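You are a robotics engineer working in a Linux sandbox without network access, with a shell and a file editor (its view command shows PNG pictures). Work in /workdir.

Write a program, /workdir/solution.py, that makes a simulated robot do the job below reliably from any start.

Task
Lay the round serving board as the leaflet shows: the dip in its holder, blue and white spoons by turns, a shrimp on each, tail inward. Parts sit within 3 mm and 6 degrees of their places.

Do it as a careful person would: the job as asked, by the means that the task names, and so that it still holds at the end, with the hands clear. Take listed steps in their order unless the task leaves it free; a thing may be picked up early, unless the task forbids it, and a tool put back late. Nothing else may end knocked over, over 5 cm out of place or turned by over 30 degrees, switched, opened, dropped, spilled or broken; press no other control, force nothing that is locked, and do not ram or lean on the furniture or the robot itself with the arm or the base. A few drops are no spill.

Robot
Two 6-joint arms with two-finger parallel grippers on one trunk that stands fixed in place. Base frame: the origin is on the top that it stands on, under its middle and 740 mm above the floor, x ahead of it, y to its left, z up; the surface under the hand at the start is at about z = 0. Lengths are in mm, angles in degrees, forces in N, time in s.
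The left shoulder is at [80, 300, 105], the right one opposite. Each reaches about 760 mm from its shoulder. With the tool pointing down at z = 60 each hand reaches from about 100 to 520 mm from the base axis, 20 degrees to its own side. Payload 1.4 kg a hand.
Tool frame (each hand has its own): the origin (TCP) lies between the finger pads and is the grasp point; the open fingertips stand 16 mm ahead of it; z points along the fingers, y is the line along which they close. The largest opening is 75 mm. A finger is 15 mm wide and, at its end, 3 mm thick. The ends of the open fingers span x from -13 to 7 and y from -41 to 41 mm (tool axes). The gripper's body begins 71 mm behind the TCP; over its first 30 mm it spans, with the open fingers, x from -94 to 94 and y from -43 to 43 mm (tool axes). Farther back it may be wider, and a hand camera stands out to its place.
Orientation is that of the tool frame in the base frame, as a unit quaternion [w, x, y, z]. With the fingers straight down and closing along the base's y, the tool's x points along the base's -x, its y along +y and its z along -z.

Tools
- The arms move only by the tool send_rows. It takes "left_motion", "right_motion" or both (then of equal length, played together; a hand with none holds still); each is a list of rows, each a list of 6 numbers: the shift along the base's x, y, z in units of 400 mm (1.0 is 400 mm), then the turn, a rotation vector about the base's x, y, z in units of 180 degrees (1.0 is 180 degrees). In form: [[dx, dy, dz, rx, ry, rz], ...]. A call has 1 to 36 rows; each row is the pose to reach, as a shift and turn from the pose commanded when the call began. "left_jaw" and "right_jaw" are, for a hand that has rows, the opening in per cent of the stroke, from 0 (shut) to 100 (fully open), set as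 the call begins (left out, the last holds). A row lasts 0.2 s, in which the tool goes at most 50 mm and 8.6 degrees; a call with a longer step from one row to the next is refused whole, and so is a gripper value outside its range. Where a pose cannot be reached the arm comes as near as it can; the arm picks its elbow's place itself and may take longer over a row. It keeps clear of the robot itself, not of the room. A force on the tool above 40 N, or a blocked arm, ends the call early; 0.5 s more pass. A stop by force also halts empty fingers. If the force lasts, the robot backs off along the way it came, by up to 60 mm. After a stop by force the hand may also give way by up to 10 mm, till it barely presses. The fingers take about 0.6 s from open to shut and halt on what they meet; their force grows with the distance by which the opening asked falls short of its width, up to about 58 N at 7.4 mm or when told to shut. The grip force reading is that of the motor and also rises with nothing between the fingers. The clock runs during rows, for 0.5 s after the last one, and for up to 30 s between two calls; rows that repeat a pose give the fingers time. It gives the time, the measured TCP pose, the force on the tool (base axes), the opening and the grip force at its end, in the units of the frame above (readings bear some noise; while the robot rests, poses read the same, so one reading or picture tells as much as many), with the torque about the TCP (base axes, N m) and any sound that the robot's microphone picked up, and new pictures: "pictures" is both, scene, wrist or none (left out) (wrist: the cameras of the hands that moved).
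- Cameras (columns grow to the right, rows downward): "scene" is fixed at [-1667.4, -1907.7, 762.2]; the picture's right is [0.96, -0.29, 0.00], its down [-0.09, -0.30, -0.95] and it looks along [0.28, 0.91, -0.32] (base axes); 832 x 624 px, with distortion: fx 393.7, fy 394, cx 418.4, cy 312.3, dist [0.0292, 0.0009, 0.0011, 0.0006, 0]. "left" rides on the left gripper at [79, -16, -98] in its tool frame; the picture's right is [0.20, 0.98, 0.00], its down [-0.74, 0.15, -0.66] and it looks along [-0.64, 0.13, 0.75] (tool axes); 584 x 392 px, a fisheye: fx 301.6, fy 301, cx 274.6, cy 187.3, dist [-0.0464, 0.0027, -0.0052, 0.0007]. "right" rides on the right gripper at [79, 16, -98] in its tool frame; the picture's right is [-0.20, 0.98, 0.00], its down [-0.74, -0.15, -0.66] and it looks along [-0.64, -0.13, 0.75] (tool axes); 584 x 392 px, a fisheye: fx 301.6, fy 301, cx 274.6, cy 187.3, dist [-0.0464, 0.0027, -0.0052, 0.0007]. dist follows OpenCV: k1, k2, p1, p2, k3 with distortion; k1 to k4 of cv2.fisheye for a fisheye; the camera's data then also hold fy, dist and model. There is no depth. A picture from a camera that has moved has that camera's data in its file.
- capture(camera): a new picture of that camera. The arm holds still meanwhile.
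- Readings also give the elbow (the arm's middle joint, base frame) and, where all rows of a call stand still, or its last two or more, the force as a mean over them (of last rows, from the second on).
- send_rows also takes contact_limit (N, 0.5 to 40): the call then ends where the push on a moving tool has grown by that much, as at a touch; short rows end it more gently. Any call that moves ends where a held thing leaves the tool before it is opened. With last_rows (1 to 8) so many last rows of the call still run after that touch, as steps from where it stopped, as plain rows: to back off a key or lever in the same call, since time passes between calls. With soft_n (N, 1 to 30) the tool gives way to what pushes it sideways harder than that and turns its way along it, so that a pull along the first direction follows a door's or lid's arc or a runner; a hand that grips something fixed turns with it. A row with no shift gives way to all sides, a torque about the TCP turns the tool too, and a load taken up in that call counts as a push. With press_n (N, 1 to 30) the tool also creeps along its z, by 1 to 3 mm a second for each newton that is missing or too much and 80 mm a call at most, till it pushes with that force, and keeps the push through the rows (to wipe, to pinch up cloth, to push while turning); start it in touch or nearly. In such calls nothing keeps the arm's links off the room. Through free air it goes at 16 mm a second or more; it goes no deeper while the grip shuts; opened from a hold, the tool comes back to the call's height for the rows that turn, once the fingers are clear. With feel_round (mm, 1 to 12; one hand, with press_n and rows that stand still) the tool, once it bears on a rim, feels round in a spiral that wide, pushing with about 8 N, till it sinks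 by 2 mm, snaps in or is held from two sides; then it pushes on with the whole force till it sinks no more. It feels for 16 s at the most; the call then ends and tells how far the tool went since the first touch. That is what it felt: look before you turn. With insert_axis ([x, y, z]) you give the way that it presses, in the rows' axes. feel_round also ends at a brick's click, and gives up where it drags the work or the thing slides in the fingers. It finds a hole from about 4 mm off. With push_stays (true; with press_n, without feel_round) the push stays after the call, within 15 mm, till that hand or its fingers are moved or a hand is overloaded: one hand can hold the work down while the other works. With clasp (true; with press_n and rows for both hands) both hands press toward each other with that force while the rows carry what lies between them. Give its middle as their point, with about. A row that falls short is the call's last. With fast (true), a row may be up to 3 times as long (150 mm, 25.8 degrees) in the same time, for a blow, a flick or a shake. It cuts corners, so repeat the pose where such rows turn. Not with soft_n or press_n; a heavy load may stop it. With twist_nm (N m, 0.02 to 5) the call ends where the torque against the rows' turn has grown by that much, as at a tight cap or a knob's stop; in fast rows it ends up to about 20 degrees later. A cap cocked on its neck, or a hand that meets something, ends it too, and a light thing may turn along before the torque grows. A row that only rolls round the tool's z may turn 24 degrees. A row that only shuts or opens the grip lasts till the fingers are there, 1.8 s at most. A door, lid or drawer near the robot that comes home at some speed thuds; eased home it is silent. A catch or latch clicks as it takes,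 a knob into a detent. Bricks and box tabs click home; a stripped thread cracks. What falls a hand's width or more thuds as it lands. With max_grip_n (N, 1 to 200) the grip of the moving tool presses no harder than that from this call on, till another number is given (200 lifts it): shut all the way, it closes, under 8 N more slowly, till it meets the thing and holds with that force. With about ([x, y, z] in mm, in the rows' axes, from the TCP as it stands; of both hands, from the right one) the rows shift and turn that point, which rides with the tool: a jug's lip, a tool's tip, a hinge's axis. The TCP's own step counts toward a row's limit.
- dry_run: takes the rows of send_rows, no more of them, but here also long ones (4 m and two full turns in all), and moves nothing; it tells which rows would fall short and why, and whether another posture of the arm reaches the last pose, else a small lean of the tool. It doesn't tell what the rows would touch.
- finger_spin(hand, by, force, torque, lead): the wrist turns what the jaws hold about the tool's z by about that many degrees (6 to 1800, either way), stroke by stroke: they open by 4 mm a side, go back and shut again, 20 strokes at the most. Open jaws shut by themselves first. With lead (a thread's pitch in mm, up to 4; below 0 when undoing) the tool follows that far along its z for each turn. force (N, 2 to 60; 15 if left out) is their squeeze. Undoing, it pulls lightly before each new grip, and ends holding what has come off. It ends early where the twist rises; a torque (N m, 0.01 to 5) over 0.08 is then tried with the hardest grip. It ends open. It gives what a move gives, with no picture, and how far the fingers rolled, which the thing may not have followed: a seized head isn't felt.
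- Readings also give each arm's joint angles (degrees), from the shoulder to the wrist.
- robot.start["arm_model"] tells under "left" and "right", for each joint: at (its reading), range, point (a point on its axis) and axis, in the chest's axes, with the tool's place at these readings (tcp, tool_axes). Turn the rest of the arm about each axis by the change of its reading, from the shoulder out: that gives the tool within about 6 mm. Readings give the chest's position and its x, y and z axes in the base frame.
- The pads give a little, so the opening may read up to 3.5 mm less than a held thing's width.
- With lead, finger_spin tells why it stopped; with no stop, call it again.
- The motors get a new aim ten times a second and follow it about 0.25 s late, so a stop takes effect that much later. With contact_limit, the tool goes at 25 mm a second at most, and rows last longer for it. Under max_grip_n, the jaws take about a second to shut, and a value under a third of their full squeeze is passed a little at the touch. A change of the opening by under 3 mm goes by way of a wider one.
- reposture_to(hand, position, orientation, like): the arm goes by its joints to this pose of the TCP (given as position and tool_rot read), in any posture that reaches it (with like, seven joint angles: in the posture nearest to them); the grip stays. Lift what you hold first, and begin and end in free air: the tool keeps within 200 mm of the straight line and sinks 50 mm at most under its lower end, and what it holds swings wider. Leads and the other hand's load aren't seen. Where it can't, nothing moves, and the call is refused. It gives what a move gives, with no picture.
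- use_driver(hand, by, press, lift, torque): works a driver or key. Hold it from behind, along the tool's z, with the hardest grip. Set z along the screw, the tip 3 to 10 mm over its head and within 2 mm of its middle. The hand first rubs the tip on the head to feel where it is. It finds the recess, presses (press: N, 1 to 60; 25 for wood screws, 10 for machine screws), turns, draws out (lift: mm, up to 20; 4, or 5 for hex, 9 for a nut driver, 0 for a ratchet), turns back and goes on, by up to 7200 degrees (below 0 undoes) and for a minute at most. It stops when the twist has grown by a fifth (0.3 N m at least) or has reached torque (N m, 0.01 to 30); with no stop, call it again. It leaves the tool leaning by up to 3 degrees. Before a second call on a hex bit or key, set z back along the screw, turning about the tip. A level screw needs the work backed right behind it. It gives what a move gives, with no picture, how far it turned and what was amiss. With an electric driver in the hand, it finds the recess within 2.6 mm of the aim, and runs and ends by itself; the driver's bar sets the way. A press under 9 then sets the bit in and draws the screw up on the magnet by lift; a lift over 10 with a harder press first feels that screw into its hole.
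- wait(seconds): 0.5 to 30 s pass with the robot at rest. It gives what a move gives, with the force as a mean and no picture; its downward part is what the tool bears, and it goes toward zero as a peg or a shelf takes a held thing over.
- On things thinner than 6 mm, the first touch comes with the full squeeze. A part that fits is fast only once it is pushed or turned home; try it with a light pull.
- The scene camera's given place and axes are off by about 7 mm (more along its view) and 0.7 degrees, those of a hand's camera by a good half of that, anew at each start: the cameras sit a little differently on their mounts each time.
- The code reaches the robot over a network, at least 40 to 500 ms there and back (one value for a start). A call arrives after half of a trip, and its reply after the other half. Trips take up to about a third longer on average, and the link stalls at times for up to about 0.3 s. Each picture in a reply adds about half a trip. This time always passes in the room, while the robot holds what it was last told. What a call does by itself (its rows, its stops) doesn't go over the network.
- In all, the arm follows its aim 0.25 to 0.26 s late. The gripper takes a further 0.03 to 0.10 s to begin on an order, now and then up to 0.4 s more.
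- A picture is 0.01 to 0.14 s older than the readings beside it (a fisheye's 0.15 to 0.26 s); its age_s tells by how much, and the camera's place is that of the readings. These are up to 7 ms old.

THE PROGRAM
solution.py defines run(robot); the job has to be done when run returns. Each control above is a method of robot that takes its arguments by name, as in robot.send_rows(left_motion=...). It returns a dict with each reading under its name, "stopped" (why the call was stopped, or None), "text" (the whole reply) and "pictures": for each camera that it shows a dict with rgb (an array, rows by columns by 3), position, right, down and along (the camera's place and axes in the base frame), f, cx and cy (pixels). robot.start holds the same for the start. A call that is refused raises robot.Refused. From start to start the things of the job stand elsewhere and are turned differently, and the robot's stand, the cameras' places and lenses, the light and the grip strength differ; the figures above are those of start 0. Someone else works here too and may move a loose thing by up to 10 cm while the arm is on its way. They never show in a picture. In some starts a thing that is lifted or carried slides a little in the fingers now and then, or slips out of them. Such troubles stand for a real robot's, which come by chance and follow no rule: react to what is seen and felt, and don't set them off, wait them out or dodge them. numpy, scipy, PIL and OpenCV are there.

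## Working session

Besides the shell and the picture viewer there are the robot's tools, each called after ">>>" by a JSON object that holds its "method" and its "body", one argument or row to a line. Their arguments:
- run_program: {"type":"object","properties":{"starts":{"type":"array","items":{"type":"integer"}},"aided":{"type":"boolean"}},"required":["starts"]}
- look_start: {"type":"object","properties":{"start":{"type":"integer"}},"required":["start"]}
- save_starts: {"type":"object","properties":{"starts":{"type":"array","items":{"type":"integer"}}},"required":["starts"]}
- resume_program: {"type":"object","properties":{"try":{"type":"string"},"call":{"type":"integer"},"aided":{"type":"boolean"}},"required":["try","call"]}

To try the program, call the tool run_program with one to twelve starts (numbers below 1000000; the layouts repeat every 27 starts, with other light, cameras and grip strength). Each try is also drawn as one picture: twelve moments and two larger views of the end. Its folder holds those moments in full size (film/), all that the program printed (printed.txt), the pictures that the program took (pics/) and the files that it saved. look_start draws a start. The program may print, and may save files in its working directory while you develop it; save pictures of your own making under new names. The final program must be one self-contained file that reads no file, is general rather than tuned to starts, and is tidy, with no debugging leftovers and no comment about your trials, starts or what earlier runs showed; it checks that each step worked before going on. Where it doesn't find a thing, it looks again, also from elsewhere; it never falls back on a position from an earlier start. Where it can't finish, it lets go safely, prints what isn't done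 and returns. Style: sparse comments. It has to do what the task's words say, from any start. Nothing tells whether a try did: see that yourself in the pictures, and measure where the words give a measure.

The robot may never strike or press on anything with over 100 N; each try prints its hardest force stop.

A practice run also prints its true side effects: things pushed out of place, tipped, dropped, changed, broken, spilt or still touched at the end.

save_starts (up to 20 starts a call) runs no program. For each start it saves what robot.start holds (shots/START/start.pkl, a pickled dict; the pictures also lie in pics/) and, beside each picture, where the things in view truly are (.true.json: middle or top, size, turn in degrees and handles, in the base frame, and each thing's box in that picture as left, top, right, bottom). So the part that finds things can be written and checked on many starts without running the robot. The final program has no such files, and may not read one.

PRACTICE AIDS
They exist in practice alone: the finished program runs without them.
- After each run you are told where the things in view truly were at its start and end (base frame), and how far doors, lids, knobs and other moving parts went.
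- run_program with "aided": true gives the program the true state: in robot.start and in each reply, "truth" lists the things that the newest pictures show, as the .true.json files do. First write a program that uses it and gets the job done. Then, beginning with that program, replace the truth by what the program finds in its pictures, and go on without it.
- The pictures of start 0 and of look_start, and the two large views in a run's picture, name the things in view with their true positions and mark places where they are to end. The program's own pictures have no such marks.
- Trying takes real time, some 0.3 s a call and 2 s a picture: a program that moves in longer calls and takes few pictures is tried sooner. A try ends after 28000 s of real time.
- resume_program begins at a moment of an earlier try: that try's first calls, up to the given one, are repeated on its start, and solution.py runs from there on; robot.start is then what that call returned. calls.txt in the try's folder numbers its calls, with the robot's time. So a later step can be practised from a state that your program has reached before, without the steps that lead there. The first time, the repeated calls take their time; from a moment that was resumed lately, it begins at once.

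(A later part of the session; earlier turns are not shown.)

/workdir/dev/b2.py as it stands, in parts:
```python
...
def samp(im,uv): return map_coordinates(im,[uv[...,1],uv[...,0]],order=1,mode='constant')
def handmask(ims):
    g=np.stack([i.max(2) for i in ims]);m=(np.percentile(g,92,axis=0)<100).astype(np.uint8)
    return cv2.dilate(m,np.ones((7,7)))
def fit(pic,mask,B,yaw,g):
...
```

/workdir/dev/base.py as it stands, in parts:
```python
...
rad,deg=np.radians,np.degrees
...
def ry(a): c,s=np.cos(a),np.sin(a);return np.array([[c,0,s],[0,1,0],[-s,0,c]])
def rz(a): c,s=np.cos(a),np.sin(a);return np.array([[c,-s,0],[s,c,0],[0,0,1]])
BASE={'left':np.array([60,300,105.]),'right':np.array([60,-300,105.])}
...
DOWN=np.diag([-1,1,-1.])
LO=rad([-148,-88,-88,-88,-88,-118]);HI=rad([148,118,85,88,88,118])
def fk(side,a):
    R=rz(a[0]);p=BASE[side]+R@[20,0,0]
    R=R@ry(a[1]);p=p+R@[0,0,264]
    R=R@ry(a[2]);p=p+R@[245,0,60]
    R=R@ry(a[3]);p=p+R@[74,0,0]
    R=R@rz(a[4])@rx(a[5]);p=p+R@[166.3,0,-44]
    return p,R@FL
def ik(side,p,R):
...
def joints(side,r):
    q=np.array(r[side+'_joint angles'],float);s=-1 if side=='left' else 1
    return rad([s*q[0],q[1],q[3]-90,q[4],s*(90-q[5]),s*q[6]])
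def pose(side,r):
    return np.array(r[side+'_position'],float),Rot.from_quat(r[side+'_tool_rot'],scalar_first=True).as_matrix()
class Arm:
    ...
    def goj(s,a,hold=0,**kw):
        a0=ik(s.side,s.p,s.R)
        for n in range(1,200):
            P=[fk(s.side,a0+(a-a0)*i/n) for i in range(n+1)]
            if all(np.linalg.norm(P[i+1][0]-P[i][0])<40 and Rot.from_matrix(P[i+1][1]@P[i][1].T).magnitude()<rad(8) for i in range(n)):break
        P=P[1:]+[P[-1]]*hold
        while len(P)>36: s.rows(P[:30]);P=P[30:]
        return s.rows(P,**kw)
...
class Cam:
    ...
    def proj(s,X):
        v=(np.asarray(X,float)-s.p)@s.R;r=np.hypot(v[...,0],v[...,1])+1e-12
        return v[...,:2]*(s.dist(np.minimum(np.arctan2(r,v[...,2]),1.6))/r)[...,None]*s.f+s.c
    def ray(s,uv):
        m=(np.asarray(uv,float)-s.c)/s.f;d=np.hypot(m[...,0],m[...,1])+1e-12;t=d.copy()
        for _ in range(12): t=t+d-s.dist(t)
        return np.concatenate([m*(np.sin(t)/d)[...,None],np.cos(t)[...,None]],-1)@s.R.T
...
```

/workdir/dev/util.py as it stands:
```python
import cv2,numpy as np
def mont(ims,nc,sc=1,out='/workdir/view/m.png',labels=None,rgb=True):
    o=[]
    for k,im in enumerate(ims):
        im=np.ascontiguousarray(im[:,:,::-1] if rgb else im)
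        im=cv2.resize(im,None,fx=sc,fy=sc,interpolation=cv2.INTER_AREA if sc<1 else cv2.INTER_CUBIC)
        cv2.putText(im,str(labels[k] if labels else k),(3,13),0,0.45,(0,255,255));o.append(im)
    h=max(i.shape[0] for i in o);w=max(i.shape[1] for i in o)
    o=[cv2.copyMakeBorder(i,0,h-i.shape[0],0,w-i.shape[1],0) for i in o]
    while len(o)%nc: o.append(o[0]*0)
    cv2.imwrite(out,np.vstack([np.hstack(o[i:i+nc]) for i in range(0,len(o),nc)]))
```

```bash
cd /workdir; cat > dev/ex3.py <<'E'
def run(robot):
    log=[];rng=np.random.default_rng(0)
    T=robot.start['truth']
    b=[t for t in T if 'board' in t['name']][0];B=np.array(b['centre'][:2]+[23.])
    marks=np.array([B+rz(rad(b['yaw']+60*k))@[98,0,0] for k in range(6)]+[B])
    try:
      for side in ('right','left'):
        A=Arm(robot,side);p0,R0=pose(side,robot.start);C0=Cam(robot.start['pictures'][side])
        cp,cR=R0.T@(C0.p-p0),R0.T@C0.R
        def ok(a):
            p,R=fk(side,a)
            P=p+np.array([[0,45,16],[0,-45,16],[94,45,-71],[94,-45,-71],[105,0,-120],[-94,60,-71],[-94,-60,-71],[-120,0,-190],[-44,70,-190],[-44,-70,-190]])@R.T
            if P[:,2].min()<58 or ((P[:,0]-0.7*P[:,2]>440)&(abs(P[:,1]-B[1])<290)).any() or P[:,0].max()>620: return False
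            if np.hypot(P[:,0],P[:,1]).min()<130 or np.hypot(*(P-BASE[side])[:,:2].T).min()<90: return False
            if (P[:,1]*np.sign(BASE[side][1])).min()<-100 or abs(P[:,1]).max()>680: return False
            return True
        def cam(a):
            p,R=fk(side,a);return Cam(robot.start['pictures'][side],p+R@cp,R@cR)
        def vis(a,X):
            u,v=cam(a).proj(X).T
            return (v>15)&(np.hypot(u-275,v-187)<280)&(u>15)&((v<130)|((v<290)&(abs(u-275)<70))|((v<230)&(abs(u-275)>190)))
        a=joints(side,robot.start)
        tests=[('board',lambda n:vis(n,marks).sum()>=4,55,100)]*12
        for t in T:
            n=t['name'];c=np.array(t['centre'])
            if (side=='left')!=(c[1]>B[1]) or not any(k in n for k in('spoon','holder','cup','shrimp')) or ('shrimp' in n and c[2]>16): continue
            X=c+np.array([[1,0,1],[-1,0,1],[1,0,-1],[-1,0,-1],[0,1,0],[0,-1,0]])*t['size']/2@rz(rad(t['yaw'])).T
            for k in range(4 if 'spoon' in n else 12):
                low=k%2
                tests.append((n,lambda n,X=X,c=c,low=low:np.linalg.norm(cam(n).p-c)<(200 if low else 175) and vis(n,X).all() and (cam(n).p[2]<100 or not low),*((10,50) if low else (50,110))))
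        for k,(name,test,lo,hi) in enumerate(tests):
            for _ in range(60000):
                n=rng.uniform(LO+.05,HI-.05);n[0]=rng.uniform(-1.5,1.5);n[4]=rng.normal()*(.25 if name=='board' else .6);n[3]=rad(rng.uniform(lo,hi))-n[1]-n[2]
                if abs(n[3])<HI[3]-.03 and abs(n[4])<1.4 and test(n) and ok(n):
                    h=rad([0,-15,10,75,0,0]);h[0]=n[0]
                    clear=lambda a,n:all(ok(a+(n-a)*t) for t in np.linspace(0.3 if k==0 else 0,1,14))
                    if clear(a,n): break
                    if clear(a,h) and clear(h,n): A.goj(h);break
            else: print('none',name,lo);continue
            a=n;r=A.goj(a,hold=3,pictures='wrist',jaw=100);log.append((side,a,r,name))
            if r['stopped']: return
        n=rad([0,-15,10,75,0,0]);n[0]=a[0];A.goj(n);n[0]=rad(50)*np.sign(BASE[side][1]);A.goj(n)
    finally:
        pickle.dump((robot.start,log),open('log.pkl','wb'))
E
cat dev/base.py dev/ex3.py > solution.py; cd dev; python3 -c "
from util import *;import pickle
st,L=pickle.load(open('../runs/006_start3/log.pkl','rb'))
ims=[l[2]['pictures']['left']['rgb'] for l in L]
print([l[2]['left_gripper_width'] for l in L[-5:]])
g=lambda i:(255*(np.clip(i[100:,40:500]/160.,0,1))**.8).astype(np.uint8)
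mont([g(np.mean(ims[:-5],0)),g(ims[-4]),g(ims[-3]),g(ims[-2])],2,1.7)"
```

```text
[56.0, 38.1, 18.9, 0.0, 74.9]
```

View /workdir/view/m.png

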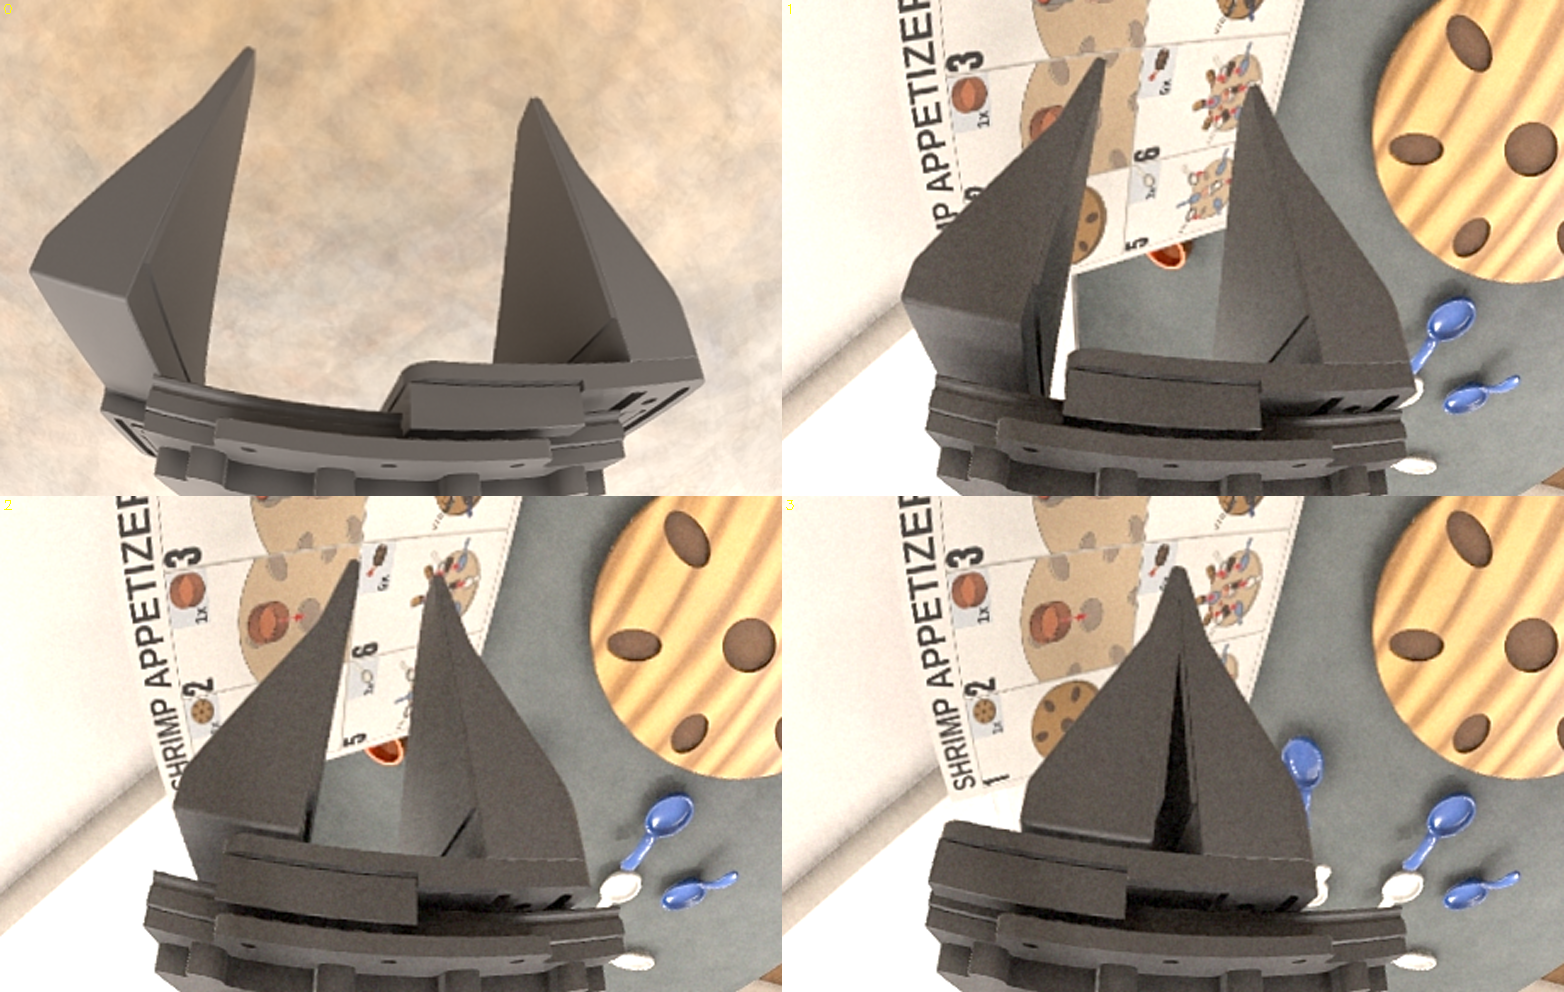

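>>> {"method": "run_program", "body": {
  "starts": [10],
  "aided": true
}}

```text
start 10: the program ran to its end; ended at 399 s after 48 calls; force stops 0; side effects: none; picture: runs/007_start10/film.png
truly, at the start (base frame, mm): round serving board middle [292.0, 20.0, 12.0], turned 60.0 degrees; blue tasting spoon middle [202.0, 303.0, 17.0], turned 82.0 degrees; baked kataifi shrimp middle [211.0, -239.0, 18.0], turned -86.0 degrees; white tasting spoon middle [181.0, 539.0, 17.0], turned 164.0 degrees; baked kataifi shrimp middle [212.0, -335.0, 18.0], turned -95.0 degrees; blue tasting spoon middle [281.0, 305.0, 17.0], turned 94.0 degrees; baked kataifi shrimp middle [285.0, -230.0, 18.0], turned -124.0 degrees; white tasting spoon middle [302.0, 451.0, 17.0], turned 83.0 degrees; baked kataifi shrimp middle [268.0, -336.0, 18.0], turned -88.0 degrees; blue tasting spoon middle [361.0, 302.0, 17.0], turned 93.0 degrees; baked kataifi shrimp middle [428.0, -304.0, 14.0], turned 87.0 degrees; white tasting spoon middle [423.0, 478.0, 17.0], turned -6.0 degrees; baked kataifi shrimp middle [411.0, -431.0, 14.0], turned -15.0 degrees; copper dip holder middle [493.0, 347.0, 14.0], turned -66.0 degrees; pepper dip cup middle [531.0, -249.0, 21.0], turned 74.0 degrees; aluminium oven tray middle [270.0, -288.0, 6.0], turned -91.0 degrees
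truly, at the end (base frame, mm): round serving board middle [292.0, 20.0, 12.0], turned 60.0 degrees; blue tasting spoon middle [202.0, 303.0, 17.0], turned 82.0 degrees; baked kataifi shrimp middle [211.0, -239.0, 18.0], turned -86.0 degrees; baked kataifi shrimp middle [212.0, -335.0, 18.0], turned -95.0 degrees; blue tasting spoon middle [281.0, 305.0, 17.0], turned 94.0 degrees; baked kataifi shrimp middle [285.0, -230.0, 18.0], turned -124.0 degrees; white tasting spoon middle [302.0, 451.0, 17.0], turned 83.0 degrees; baked kataifi shrimp middle [268.0, -336.0, 18.0], turned -88.0 degrees; blue tasting spoon middle [361.0, 302.0, 17.0], turned 93.0 degrees; baked kataifi shrimp middle [428.0, -304.0, 14.0], turned 87.0 degrees; white tasting spoon middle [423.0, 478.0, 17.0], turned -6.0 degrees; baked kataifi shrimp middle [411.0, -431.0, 14.0], turned -15.0 degrees; copper dip holder middle [493.0, 347.0, 14.0], turned -66.0 degrees; pepper dip cup middle [531.0, -249.0, 21.0], turned 74.0 degrees; aluminium oven tray middle [270.0, -288.0, 6.0], turned -91.0 degrees; spacer sleeve middle [125.0, -730.0, 31.0], turned -90.0 degrees
none baked kataifi shrimp 50
none baked kataifi shrimp 10
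none baked kataifi shrimp 50
none baked kataifi shrimp 10
none baked kataifi shrimp 50
none baked kataifi shrimp 10
none baked kataifi shrimp 50
none baked kataifi shrimp 10
none baked kataifi shrimp 50
none baked kataifi shrimp 10
none baked kataifi shrimp 10
none baked kataifi shrimp 10
none baked kataifi shrimp 10
none baked kataifi shrimp 10
none baked kataifi shrimp 10
none pepper dip cup 50
none pepper dip cup 10
none pepper dip cup 50
none pepper dip cup 10
none pepper dip cup 50
none pepper dip cup 10
none pepper dip cup 50
none pepper dip cup 10
none pepper dip cup 50
none pepper dip cup 10
none pepper dip cup 50
none pepper dip cup 10
none blue tasting spoon 50
none blue tasting spoon 10
none blue tasting spoon 50
none blue tasting spoon 10
none white tasting spoon 50
none white tasting spoon 10
none white tasting spoon 10
none blue tasting spoon 10
none blue tasting spoon 50
none blue tasting spoon 10
none white tasting spoon 50
none white tasting spoon 10
none white tasting spoon 10
none blue tasting spoon 50
none blue tasting spoon 10
none blue tasting spoon 50
none blue tasting spoon 10
none white tasting spoon 50
none white tasting spoon 10
none white tasting spoon 50
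none white tasting spoon 10
none copper dip holder 10
none copper dip holder 50
none copper dip holder 10
none copper dip holder 50
none copper dip holder 10
none copper dip holder 10
none copper dip holder 50
none copper dip holder 10
none copper dip holder 50
none copper dip holder 10
```

```bash
cd /workdir; python3 - <<'E'
s=open('dev/ex3.py').read()
s=s.replace("""                tests.append((n,lambda n,X=X,c=c,low=low:np.linalg.norm(cam(n).p-c)<(200 if low else 175) and vis(n,X).all() and (cam(n).p[2]<100 or not low),*((10,50) if low else (50,110))))""",
"""                tests.append((n,lambda n,X=X:vis(n,X).all(),c,low))""")
s=s.replace("""                n=rng.uniform(LO+.05,HI-.05);n[0]=rng.uniform(-1.5,1.5);n[4]=rng.normal()*(.25 if name=='board' else .6);n[3]=rad(rng.uniform(lo,hi))-n[1]-n[2]
""","""                if name=='board':
                    n=rng.uniform(LO+.05,HI-.05);n[0]=rng.uniform(-1.5,1.5);n[4]=rng.normal()*.25;n[3]=rad(rng.uniform(lo,hi))-n[1]-n[2]
                else:
                    R=rz(rng.uniform(-3,3))@ry(-rad(rng.uniform(35,65) if hi else rng.uniform(-15,30)))@DOWN@rz(rng.normal()*.2)
                    v=Cam(robot.start['pictures'][side],cp,cR).ray([rng.uniform(200,350),rng.uniform(30,190)])
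                    if hi and (R@v)[2]<-.36-_/30000: continue
                    n=ik(side,lo-R@(cp+v*rng.uniform(140,180+_/100)),R)
                    if n is None or not((n>LO+.03).all() and (n<HI-.03).all()): continue
""").replace("range(60000)","range(60000 if name=='board' else 6000)").replace("print('none',name,lo)","print(name[:8],end=' ')")
s=s.replace("if clear(a,h) and clear(h,n): A.goj(h);break","g=h.copy();g[0]=a[0]\n                    if clear(a,g) and clear(g,h) and clear(h,n): A.goj(g);A.goj(h);break")
open('dev/ex3.py','w').write(s)
E
cat dev/base.py dev/ex3.py > solution.py
```

```text
(no output)
```

>>> {"method": "run_program", "body": {
  "starts": [9],
  "aided": true
}}

```text
start 9: the program ran to its end; ended at 496 s after 171 calls; force stops 0; side effects: none; picture: runs/008_start9/film.png
truly, at the start (base frame, mm): round serving board middle [279.0, -77.0, 12.0], turned -88.0 degrees; blue tasting spoon middle [65.0, 110.0, 17.0], turned -100.0 degrees; baked kataifi shrimp middle [308.0, -258.0, 14.0], turned 158.0 degrees; white tasting spoon middle [205.0, 319.0, 17.0], turned 112.0 degrees; baked kataifi shrimp middle [198.0, -394.0, 18.0], turned -71.0 degrees; blue tasting spoon middle [234.0, 164.0, 17.0], turned 78.0 degrees; baked kataifi shrimp middle [267.0, -377.0, 18.0], turned -103.0 degrees; white tasting spoon middle [295.0, 373.0, 17.0], turned 95.0 degrees; baked kataifi shrimp middle [253.0, -472.0, 18.0], turned -94.0 degrees; blue tasting spoon middle [364.0, 194.0, 17.0], turned -91.0 degrees; baked kataifi shrimp middle [323.0, -384.0, 18.0], turned -95.0 degrees; white tasting spoon middle [473.0, 335.0, 17.0], turned 69.0 degrees; baked kataifi shrimp middle [424.0, -363.0, 14.0], turned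 -83.0 degrees; copper dip holder middle [481.0, 190.0, 14.0], turned -127.0 degrees; pepper dip cup middle [444.0, -274.0, 21.0], turned -94.0 degrees; aluminium oven tray middle [259.0, -425.0, 6.0], turned -97.0 degrees
truly, at the end (base frame, mm): round serving board middle [279.0, -77.0, 12.0], turned -88.0 degrees; blue tasting spoon middle [65.0, 110.0, 17.0], turned -100.0 degrees; baked kataifi shrimp middle [308.0, -258.0, 14.0], turned 158.0 degrees; white tasting spoon middle [205.0, 319.0, 17.0], turned 112.0 degrees; baked kataifi shrimp middle [198.0, -394.0, 18.0], turned -71.0 degrees; blue tasting spoon middle [234.0, 164.0, 17.0], turned 78.0 degrees; baked kataifi shrimp middle [267.0, -377.0, 18.0], turned -103.0 degrees; white tasting spoon middle [295.0, 373.0, 17.0], turned 95.0 degrees; baked kataifi shrimp middle [253.0, -472.0, 18.0], turned -94.0 degrees; blue tasting spoon middle [364.0, 194.0, 17.0], turned -91.0 degrees; baked kataifi shrimp middle [323.0, -384.0, 18.0], turned -95.0 degrees; white tasting spoon middle [473.0, 335.0, 17.0], turned 69.0 degrees; baked kataifi shrimp middle [424.0, -363.0, 14.0], turned -83.0 degrees; copper dip holder middle [481.0, 190.0, 14.0], turned -127.0 degrees; pepper dip cup middle [444.0, -274.0, 21.0], turned -94.0 degrees; aluminium oven tray middle [259.0, -425.0, 6.0], turned -97.0 degrees
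blue tas white ta white ta
```

```bash
cd /workdir/dev; cat > c1.py <<'E'
from b2 import *
G=[98.24,23.4,14.52,23.54,135,-1.2]
def fix(pic):
    pic=dict(pic);pic['f']-=1.15;pic['fy']-=1.45;pic['cx']+=1;pic['cy']-=1;return pic
def mount(st,side):
    p0,R0=pose(side,st);C0=Cam(st['pictures'][side]);return R0.T@(C0.p-p0),Rot.from_matrix(R0.T@C0.R).as_matrix()
SIG=np.array([.5,.5,.5,2,2,2, 3,3,3,.3,.3,.3, 6,6,5,.8,.8])
def tool(side,x,q,dr):
    p,R=fk(side,q+rad(x[:6])-rad([.15,.02,0,.03,.07,.06])*dr);T=Rot.from_rotvec(rad([x[15],x[16],0])).as_matrix()
    return BASE[side]+x[12:15]+T@(p-BASE[side]),T@R
def campose(side,x,q,dr,m):
    p,R=tool(side,x,q,dr);return p+R@(m[0]+x[6:9]),R@Rot.from_rotvec(rad(x[9:12])).as_matrix()@m[1]
def calib(run):
    st,L=pickle.load(open(f'../runs/{run}/log.pkl','rb'))
    b=[t for t in st['truth'] if 'board' in t['name']][0];B=np.array(b['centre'][:2]+[23.]);Q=rz(rad(b['yaw']));V=[];X={}
    for side in BASE:
        M=[l for l in L if l[0]==side];m=mount(st,side)
        if not M: continue
        mask=handmask([l[2]['pictures'][side]['rgb'] for l in M if l[2][side+'_gripper_width']>70]);D=[];qs=[joints(side,st)]+[joints(side,l[2]) for l in M]
        for i,l in enumerate(M):
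            if (len(l)==3 or l[3]=='board') and l[2][side+'_gripper_width']>70:
                C,d=fit(fix(l[2]['pictures'][side]),mask,B,b['yaw'],G)
                if d['rms']<.25: D.append((qs[i+1],np.sign(qs[i+1]-qs[i]),Q@C.p+B,Q@C.R))
        def f(x):
            o=[]
            for q,dr,p,R in D:
                a,b=campose(side,x,q,dr,m);o+=[(a-p)/.5,deg(Rot.from_matrix(b@R.T).as_rotvec())/.14]
            return np.concatenate(o+[x/SIG])
        r=least_squares(f,np.zeros(17));print(run,side,len(D),r.x,r.fun.std().round(2));X[side]=(r.x,m,mask)
        for i,l in enumerate(M):
            pic=fix(l[2]['pictures'][side]);V.append(dict(side=side,name=l[3] if len(l)>3 else 'board',rgb=pic['rgb'],C=Cam(pic,*campose(side,r.x,qs[i+1],np.sign(qs[i+1]-qs[i]),m)),w=l[2][side+'_gripper_width'],mask=mask))
    return st,V,X
def crop(v,c,half=45,n=300,asp=1):
    C=v['C'];d=c-C.p;d=d/np.linalg.norm(d);e1=np.cross(d,[0,0,1]);e1/=np.linalg.norm(e1);e2=np.cross(d,e1)
    g=np.linspace(-half,half,n);h=g[int(n*(1-asp)/2):n-int(n*(1-asp)/2)];uv=C.proj(c+g[None,:,None]*e1+h[:,None,None]*e2).astype(np.float32)
    def to(P):
        r=P-C.p;r=C.p+r*(((c-C.p)@d)/(r@d))[:,None]-c;return np.stack([r@e1-g[0],r@e2-h[0]],1)/(g[1]-g[0])
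    return cv2.remap(v['rgb'],uv[...,0],uv[...,1],cv2.INTER_CUBIC),to
if __name__=='__main__':
    A={r:calib(r) for r in('008_start9','007_start10','006_start2','006_start3','006_start10')}
    pickle.dump(A,open('c1.pkl','wb'))
E
python3 c1.py; cat > c2.py <<'E'
from c1 import *
st,V,X=pickle.load(open('c1.pkl','rb'))['008_start9']
def views(key,dmax=260):
  o=[]
  for t in st['truth']:
    if key not in t['name']: continue
    c=np.array(t['centre'])
    for v in V:
        P=c+np.array([[1,0,1],[-1,0,1],[1,0,-1],[-1,0,-1],[0,1,0],[0,-1,0],[0,0,0]])*t['size']/2@rz(rad(t['yaw'])).T
        d=np.linalg.norm(v['C'].p-c)
        if d<dmax and (samp(1.-v['mask'],v['C'].proj(P))>.9).all(): o.append((deg(np.arcsin((v['C'].p-c)[2]/d)),v,t))
  return sorted(o,key=lambda x:x[0])
if __name__=='__main__':
    ims=[];lab=[]
    for key,half,idx in(('spoon',68,[0,.03,.06,.1,.14,.2,.8,.99]),('shrimp',45,[0,.05,.1,.2,.3,.5,.8,.99]),('holder',42,[0,.2,.6,.99]),('cup',45,[0,.2,.6,.99])):
        o=views(key);print(key,len(o))
        for i in idx:
            e,v,t=o[int(i*len(o))];ims.append(crop(v,np.array(t['centre']),half,390,.68)[0]);lab.append(int(e))
    mont(ims,4,labels=lab)
E
python3 c2.py
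```

```text
008_start9 left 12 [-0.58  0.64 -0.38  1.13  3.43  2.49  2.03  2.59 -4.68  0.08  0.13 -0.01  1.28 -6.1  -1.99  0.15 -0.75] 0.88
008_start9 right 12 [ 0.14  0.49 -1.1   0.95  0.12 -3.06  2.16  1.38 -7.18 -0.21  0.02 -0.09 -0.95  0.34 -5.44 -0.39 -0.66] 0.77
007_start10 left 12 [ 0.32 -0.01 -0.51  2.38 -1.69  1.01  0.47  1.86  1.24 -0.42  0.14 -0.02  7.95  1.86 -4.09  0.38 -0.09] 0.68
007_start10 right 12 [ 0.42  0.58 -0.06  3.32 -0.95 -0.29  2.95 -1.18 -0.8  -0.23  0.27  0.03 11.92 -0.7  -5.29  0.06 -0.85] 0.84
006_start2 right 46 [-0.24  0.84  0.02  0.16  1.22  1.8  -3.03  0.65 -5.75  0.19  0.28  0.02 -0.1  -3.08 -4.89  0.1  -1.54] 1.02
006_start3 left 46 [-0.19  0.35  0.11 -1.47 -0.53 -1.27 -2.41  3.09 -1.67  0.11  0.13 -0.09 -5.87  2.55 -3.1  -0.06 -0.99] 1.12
006_start10 left 31 [ 0.33  0.12 -0.51  2.29 -1.84  0.98  0.43  1.49 -0.05 -0.46  0.18 -0.01  8.14  2.42 -4.6   0.52 -0.19] 0.84
006_start10 right 31 [ 0.51  0.5  -0.14  3.37 -0.97 -0.23  3.34 -1.42 -0.5  -0.25  0.23  0.03 11.94 -0.7  -5.49 -0.01 -0.78] 1.01
spoon 19
shrimp 55
holder 10
cup 26
```

View /workdir/view/m.png

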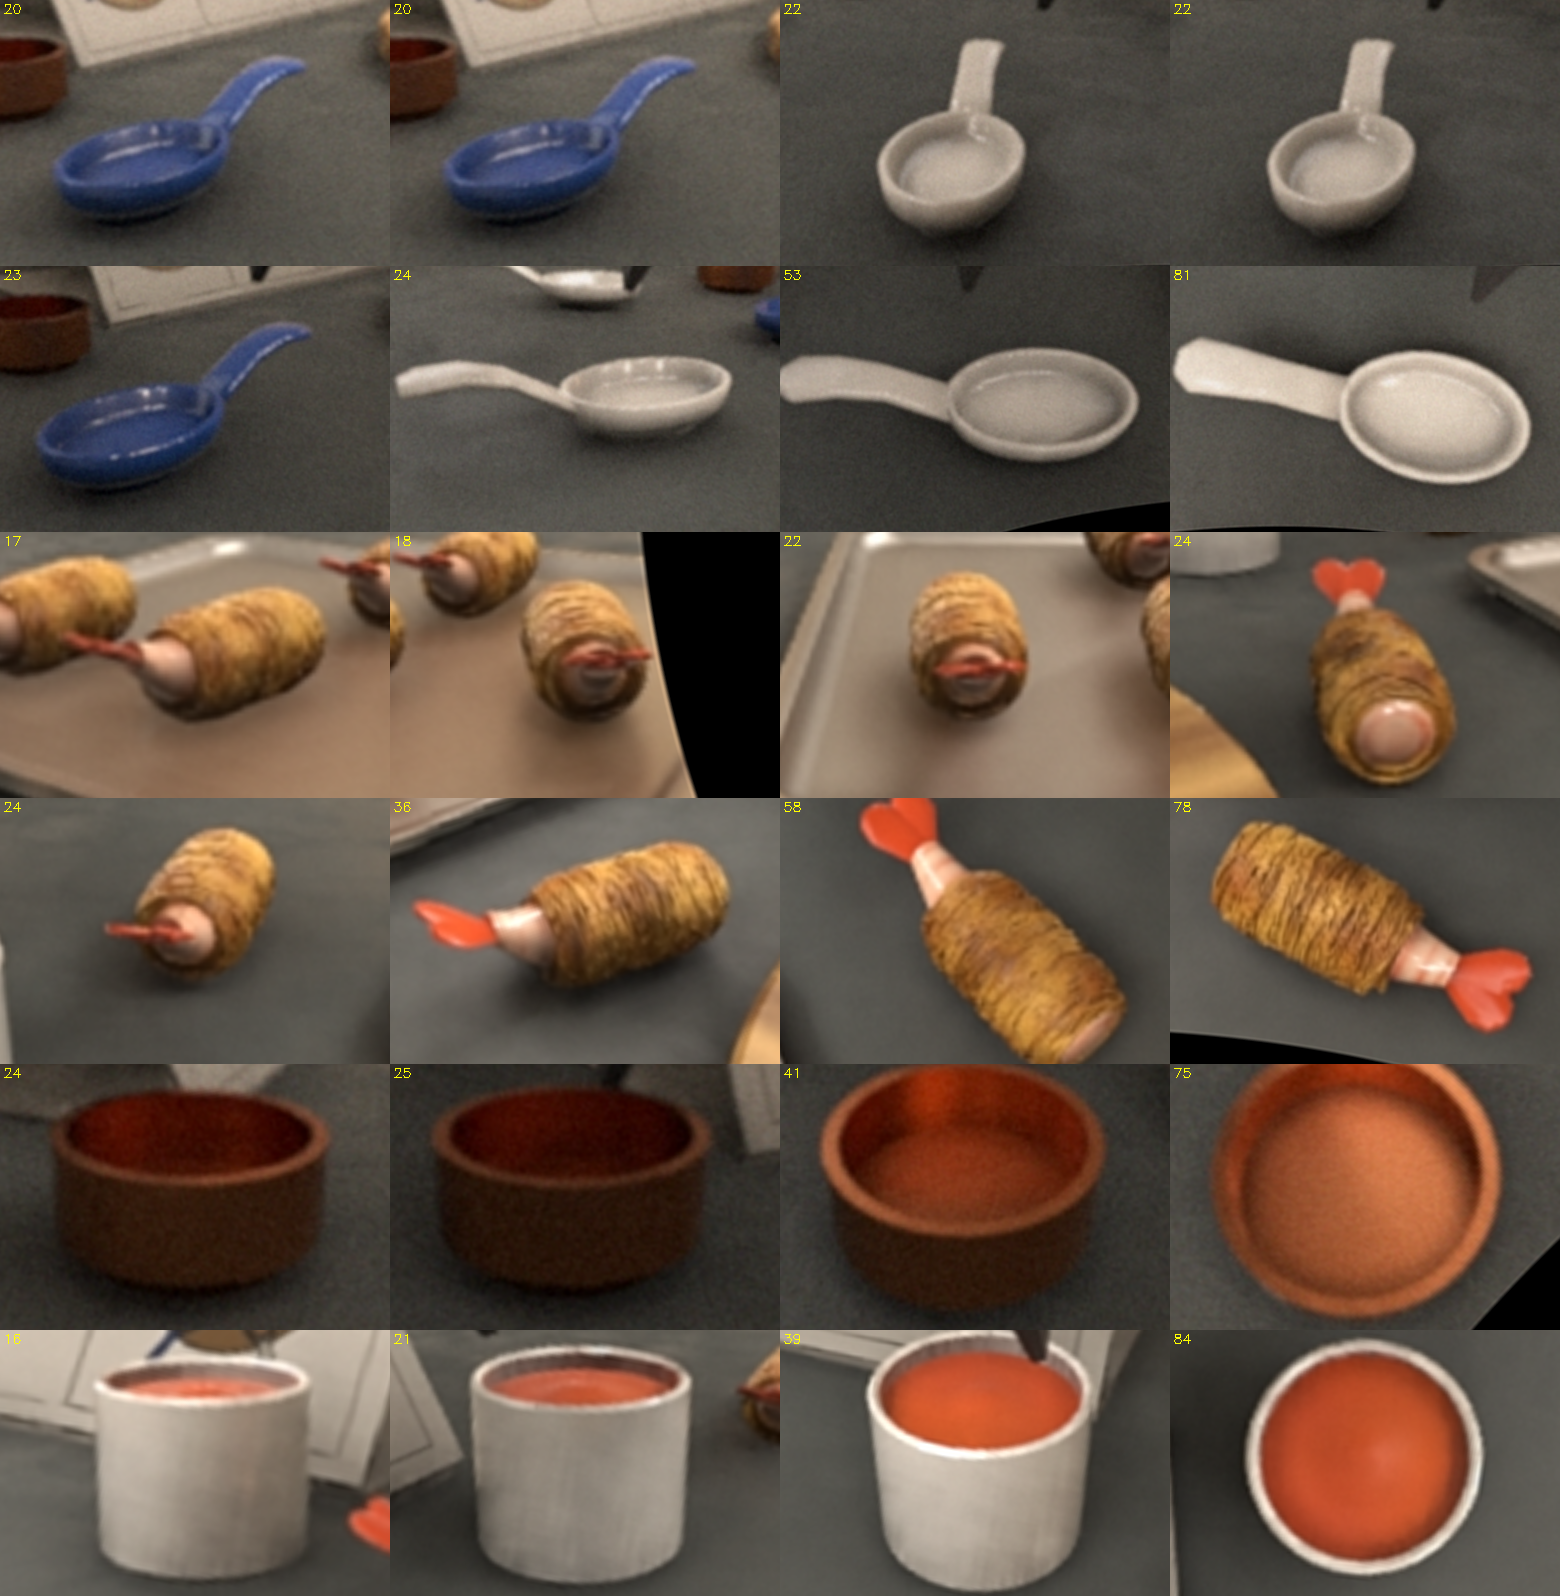

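```bash
cd /workdir/dev; cat > m1.py <<'E'
from c1 import *
import sys
A=pickle.load(open('c1.pkl','rb'))
def ring(a,b,z,n=36):
    t=np.linspace(0,2*np.pi,n,endpoint=False);return np.stack([a*np.cos(t),b*np.sin(t),z+0*t],1)
def xring(x,ry_,rz_,z,n=20): return ring(ry_,rz_,x,n)[:,[2,0,1]]+[0,0,z]
def spoon(g):
    a,b,top=g[:3]
    bowl=np.vstack([ring(a-.8,b-.6,top),ring(a,b,top-1.3),ring(a*g[3]/22,b*g[3]/22,11),ring(a*g[4]/22,b*g[4]/22,7),ring(a*g[5]/22,b*g[5]/22,4)])
    xs=[31,42,52,62,72,81,g[6]];sec=[np.array([[x,s*w,z-d] for s in(-1,1) for d in(0,g[7])]) for x,w,z in zip(xs,g[8:15],g[15:22])]
    return [bowl,np.vstack([ring(22,13,0),ring(22,13,4)])]+[np.vstack(sec[i:i+2]) for i in range(6)]
def shrimp(g):
    zc=g[0]
    body=np.vstack([xring(x,r,r*g[1]/13,zc) for x,r in zip([g[2],-16,-8,0,8,16,g[3]],g[4:11])])
    neck=np.vstack([xring(-21,g[11],g[11],g[12]),xring(-35,g[13],g[13],g[14])])
    tz=lambda x:g[15]+(g[16]-g[15])*(-35-x)/15
    lobe=lambda s:np.array([[x,s*y,tz(x)+d] for x,y in((-34,0),(-35,g[17]),(-41,g[18]),(-47,g[19]),(g[20],6),(g[20]+1,3),(g[21],0)) for d in(-.8,.8)])
    return [body,neck,lobe(1),lobe(-1)]
def holder(g): return [np.vstack([ring(g[0],g[0],g[1]),ring(g[2],g[2],g[3]),ring(g[4],g[4],3.5)]),np.vstack([ring(22,22,0),ring(22,22,4)])]
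def cup(g): return [np.vstack([ring(g[0],g[0],g[1]),ring(g[2],g[2],g[3])])]
M={'spoon':(spoon,[33,22,16.5,21.5,20,17,85,2.5,6,6,6.5,7.5,8,8,4,15,21,28,33,34,33,32]),
   'shrimp':(shrimp,[14,13,-22,22,10,12.5,13,13,13,12.5,10,7,15,4,19,20,26,4,8,9,-51,-47]),
   'holder':(holder,[28.5,28,28,7,26]),'cup':(cup,[24,41,24,1])}
def outline(C,parts,step=2):
    P=np.vstack(parts);d=P.mean(0)-C.p;dist=np.linalg.norm(d);d/=dist;e1=np.cross(d,C.R[:,1]);e1/=np.linalg.norm(e1);e2=np.cross(d,e1)
    r=P-C.p;U=np.stack([r@e1,r@e2],1)/(r@d)[:,None]*dist
    o=np.cumsum([0]+[len(p) for p in parts]);H=[o[i]+cv2.convexHull(U[o[i]:o[i+1]].astype(np.float32),returnPoints=False)[:,0] for i in range(len(parts))]
    I=[];J=[];T=[];N=[];K=[];planes=[]
    for k,h in enumerate(H):
        h2=np.roll(h,-1);e=U[h2]-U[h];l=np.linalg.norm(e,axis=1)+1e-9;n=np.stack([e[:,1],-e[:,0]],1)/l[:,None];c=np.r_[0,np.cumsum(l)]
        s=np.arange(step/2,c[-1],step);j=np.searchsorted(c,s)-1
        I+=list(h[j]);J+=list(h2[j]);T+=list((s-c[j])/l[j]);N+=list(n[j]);K+=[k]*len(s);planes.append((n,(n*U[h]).sum(1)))
    I,J,T,N,K=map(np.array,(I,J,T,N,K));Q=U[I]+(U[J]-U[I])*T[:,None]+N*.5;ok=np.ones(len(I),bool)
    for n,c in planes: ok&=(Q@n.T-c).max(1)>0
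    return I[ok],J[ok],T[ok,None],N[ok]@np.stack([e1,e2]),K[ok]
def place(parts,y,z): return [p@rz(rad(y[2])).T+[y[0],y[1],z] for p in parts]
if __name__=='__main__':
  ims=[]
  for key in M:
    fn,g=M[key];g=np.array(g,float);g0=g.copy();O=[];Y=[];Z=[];off={'spoon':-26,'shrimp':14.5}.get(key,0);TT=[]
    for run in ('008_start9','007_start10','006_start3'):
      st,V,X=A[run]
      for t in st['truth']:
        if key not in t['name']: continue
        c=np.array(t['centre']);y=c+rz(rad(t['yaw']))@[off,0,0];n=0
        for v in V:
            if np.linalg.norm(v['C'].p-c)<250 and samp(1.-v['mask'],v['C'].proj(y[None]))[0]>.9 and v['w']>70: O.append([len(Y),v]);n+=1
        if n: Y.append([y[0],y[1],t['yaw']]);Z.append(t['foot_top_z'][0]);TT.append(t)
    Y=np.array(Y);Y0=Y.copy();ng=len(g);x=np.r_[g,Y.ravel(),np.zeros(2*len(O))];x0=x.copy()
    for W in (6,4,3,2,2):
        ms=[]
        for m,(i,v) in enumerate(O):
            C=v['C'];parts=place(fn(x[:ng]),x[ng+3*i:ng+3*i+3],Z[i]);I,J,T,N,K=outline(C,parts);P=np.vstack(parts);P=P[I]+(P[J]-P[I])*T
            uv=C.proj(P);n=C.proj(P+.1*N)-uv;n/=np.linalg.norm(n,axis=1)[:,None];uv=uv+x[ng+Y.size+2*m:][:2]
            s=np.arange(-W-1,W+1.01,.25);S=(uv[:,None]+n[:,None]*s[:,None]).astype(np.float32)
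            pr=cv2.remap(cv2.GaussianBlur(v['rgb'].astype(np.float32),(0,0),.6),S[...,0],S[...,1],cv2.INTER_LINEAR)
            Gd=np.linalg.norm(gaussian_filter1d(pr,2,axis=1,order=1)[:,4:-4]*4,axis=2);j=Gd.argmax(1)
            ok=(samp(1.-v['mask'],S).min(1)>.99)&(Gd.max(1)>7)&(j>0)&(j<Gd.shape[1]-1)&((K!=1)|(key=='shrimp'))
            ms.append((I[ok],J[ok],T[ok],n[ok],(uv+n*s[4:-4][j][:,None])[ok]))
        def res(x,m):
            i,v=O[m];I,J,T,n,E=ms[m];P=np.vstack(place(fn(x[:ng]),x[ng+3*i:ng+3*i+3],Z[i]))
            return ((v['C'].proj(P[I]+(P[J]-P[I])*T)+x[ng+Y.size+2*m:][:2]-E)*n).sum(1)
        for it in range(2):
            pw=np.r_[np.ones(ng)*.1,np.ones(Y.size)*.3,np.ones(2*len(O))*2];H=np.diag(pw);b=pw*(x-x0);rr=[]
            for m,(i,v) in enumerate(O):
                idx=np.r_[np.arange(ng),ng+3*i+np.arange(3),ng+Y.size+2*m+np.arange(2)];r=res(x,m);rr.append(r)
                Jm=np.stack([(res(x+1e-3*(np.arange(len(x))==k),m)-r)/1e-3 for k in idx],1);w=1/(1+(r/(W/4))**2)
                H[np.ix_(idx,idx)]+=Jm.T@(Jm*w[:,None]);b[idx]+=Jm.T@(r*w)
            x=x-np.linalg.solve(H,b)
    Y=x[ng:ng+Y.size].reshape(-1,3)
    print(key,len(O),x[:ng].round(1).tolist(),1.48*np.median(abs(np.concatenate(rr))));d=np.array([np.r_[(rz(-rad(a[2]))@np.r_[(a-b)[:2],0])[:2],a[2]-b[2]] for a,b in zip(Y,Y0)]);print(np.median(d,0),d.std(0),len(d))
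    for m in np.linspace(0,len(O)-1,8 if key[0]=='s' else 2).astype(int):
        i,v=O[m];im,to=crop(v,np.array(TT[i]['centre']),68 if key=='spoon' else 45,390,.68);parts=place(fn(x[:ng]),Y[i],Z[i]);I,J,T,N,K=outline(v['C'],parts);P=np.vstack(parts)
        for u in to(P[I]+(P[J]-P[I])*T): cv2.circle(im,tuple(np.round(u).astype(int)),1,(0,255,0),-1)
        ims.append(im)
  mont(ims,4)
E
time python3 m1.py
```

```text
spoon 61 [33.4, 22.1, 20.5, 20.7, 18.9, 15.3, 84.3, 1.5, 7.8, 7.3, 6.9, 7.6, 8.3, 8.0, 3.3, 18.4, 25.1, 30.9, 33.7, 34.7, 34.1, 34.8] 0.43606551788116765
[1.57 0.07 0.04] [1.17 1.03 1.09] 14
shrimp 77 [14.4, 12.5, -23.0, 21.4, 11.0, 13.5, 13.0, 13.0, 13.6, 13.2, 10.6, 8.0, 13.5, 3.8, 20.9, 20.7, 28.1, 3.0, 7.3, 8.9, -50.0, -48.6] 0.4560805304411421
[-0.24 -0.2  -0.19] [0.95 1.25 0.42] 11
holder 15 [28.5, 29.2, 27.8, 7.9, 26.2] 0.67227999862268
[-0.81 -0.26 -1.06] [1.15 1.04 0.89] 2
cup 28 [24.4, 40.5, 24.0, 3.3] 0.36792053934443075
[0.45 0.46 0.92] [0. 0. 0.] 1
real	0m28.184s
user	0m25.004s
sys	0m2.849s
```

View /workdir/view/m.png

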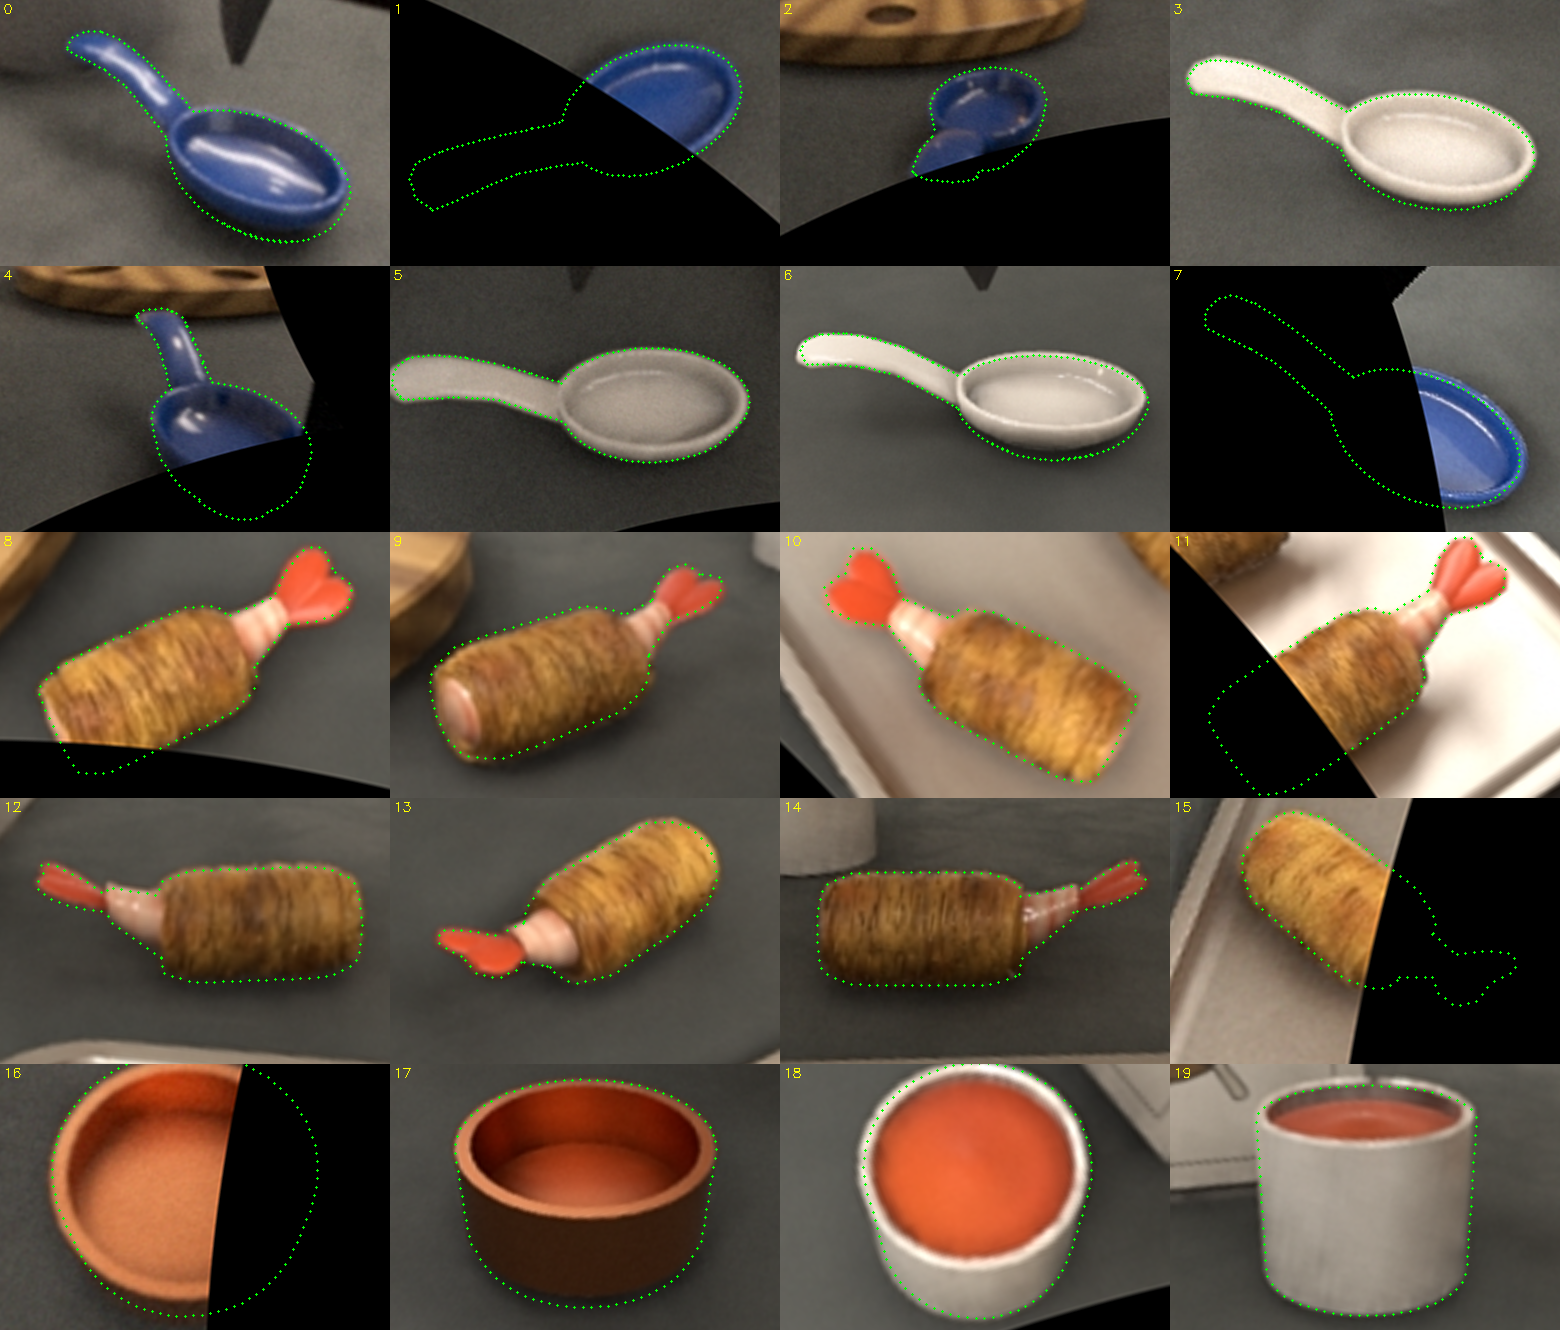

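```bash
cd /workdir/dev; cat > f1.py <<'E'
from m1 import *
st,V,X=A['006_start3'];x,m,_=X['left']
C=Cam(fix(st['pictures']['left']),m[0]+x[6:9],Rot.from_rotvec(rad(x[9:12])).as_matrix()@m[1]);print(m,C.p)
def tri(obs,s):
    f=lambda P:np.concatenate([C.proj(P+[0,s*w/2,0])-(np.array(u)/1.7+[40,100]) for w,u in obs])
    r=least_squares(f,[0,0,0.]);return r.x,r.fun.std()
print('tip',tri([(75,(250,48)),(38,(318,58)),(0,(394,71))],-1))
print('bend',tri([(75,(197,110)),(38,(272,125)),(0,(366,138))],-1))
print('otop',tri([(75,(45,240)),(38,(133,265)),(0,(251,291))],-1))
print('ocor',tri([(75,(30,268)),(38,(120,297)),(0,(240,326))],-1))
print('icor',tri([(75,(127,297)),(38,(238,320)),(0,(370,344))],-1))
print('tip+',tri([(75,(535,97)),(38,(472,85)),(0,(401,71))],1))
print('otop+',tri([(75,(680,297)),(38,(613,307)),(0,(520,312))],1))
print('ocor+',tri([(75,(696,357)),(38,(628,365)),(0,(529,368))],1))
print('rack+',tri([(75,(410,365)),(38,(290,350)),(0,(165,325))],1))
for u in ((204,385),(235,180),(255,65)): 
    v=C.ray(np.array(u)/1.7+[40,100]);print(C.p+v*(-37.5-C.p[1])/v[1])
for u in ((495,362),(505,250),(519,130),(528,100),(612,318)): 
    v=C.ray(np.array(u)/1.7+[40,100]);print(C.p+v*(37.5-C.p[1])/v[1])
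E
python3 f1.py
```

```text
(array([ 77.87, -16.49, -97.78]), array([[ 0.2 , -0.74, -0.64],
       [ 0.98,  0.15,  0.14],
       [-0.  , -0.66,  0.75]])) [ 75.46 -13.39 -99.45]
tip (array([ 6.94, -0.83, 10.68]), np.float64(0.4853681384272377))
bend (array([  6.  ,  -6.65, -16.45]), np.float64(1.2893022763777124))
otop (array([  8.9 , -22.45, -59.21]), np.float64(0.9219693285421715))
ocor (array([  8.4 , -23.05, -65.19]), np.float64(0.9077983487292606))
icor (array([  8.45,  -3.98, -64.97]), np.float64(1.1465806358132618))
tip+ (array([ 6.36,  1.35, 11.9 ]), np.float64(0.21291768675743453))
otop+ (array([  6.7 ,  22.32, -54.58]), np.float64(3.1976480521605577))
ocor+ (array([  7.09,  21.95, -67.24]), np.float64(0.8746359304699026))
rack+ (array([  5.86, -34.59, -66.93]), np.float64(0.704936317309342))
[-49.13 -37.5  -55.88]
[-23.46 -37.5   -6.9 ]
[ -1.17 -37.5   15.38]
[-42.89  37.5  -42.21]
[-26.73  37.5  -15.3 ]
[-4.28 37.5  10.03]
[ 4.52 37.5  12.62]
[ 10.91  37.5  -59.65]
```

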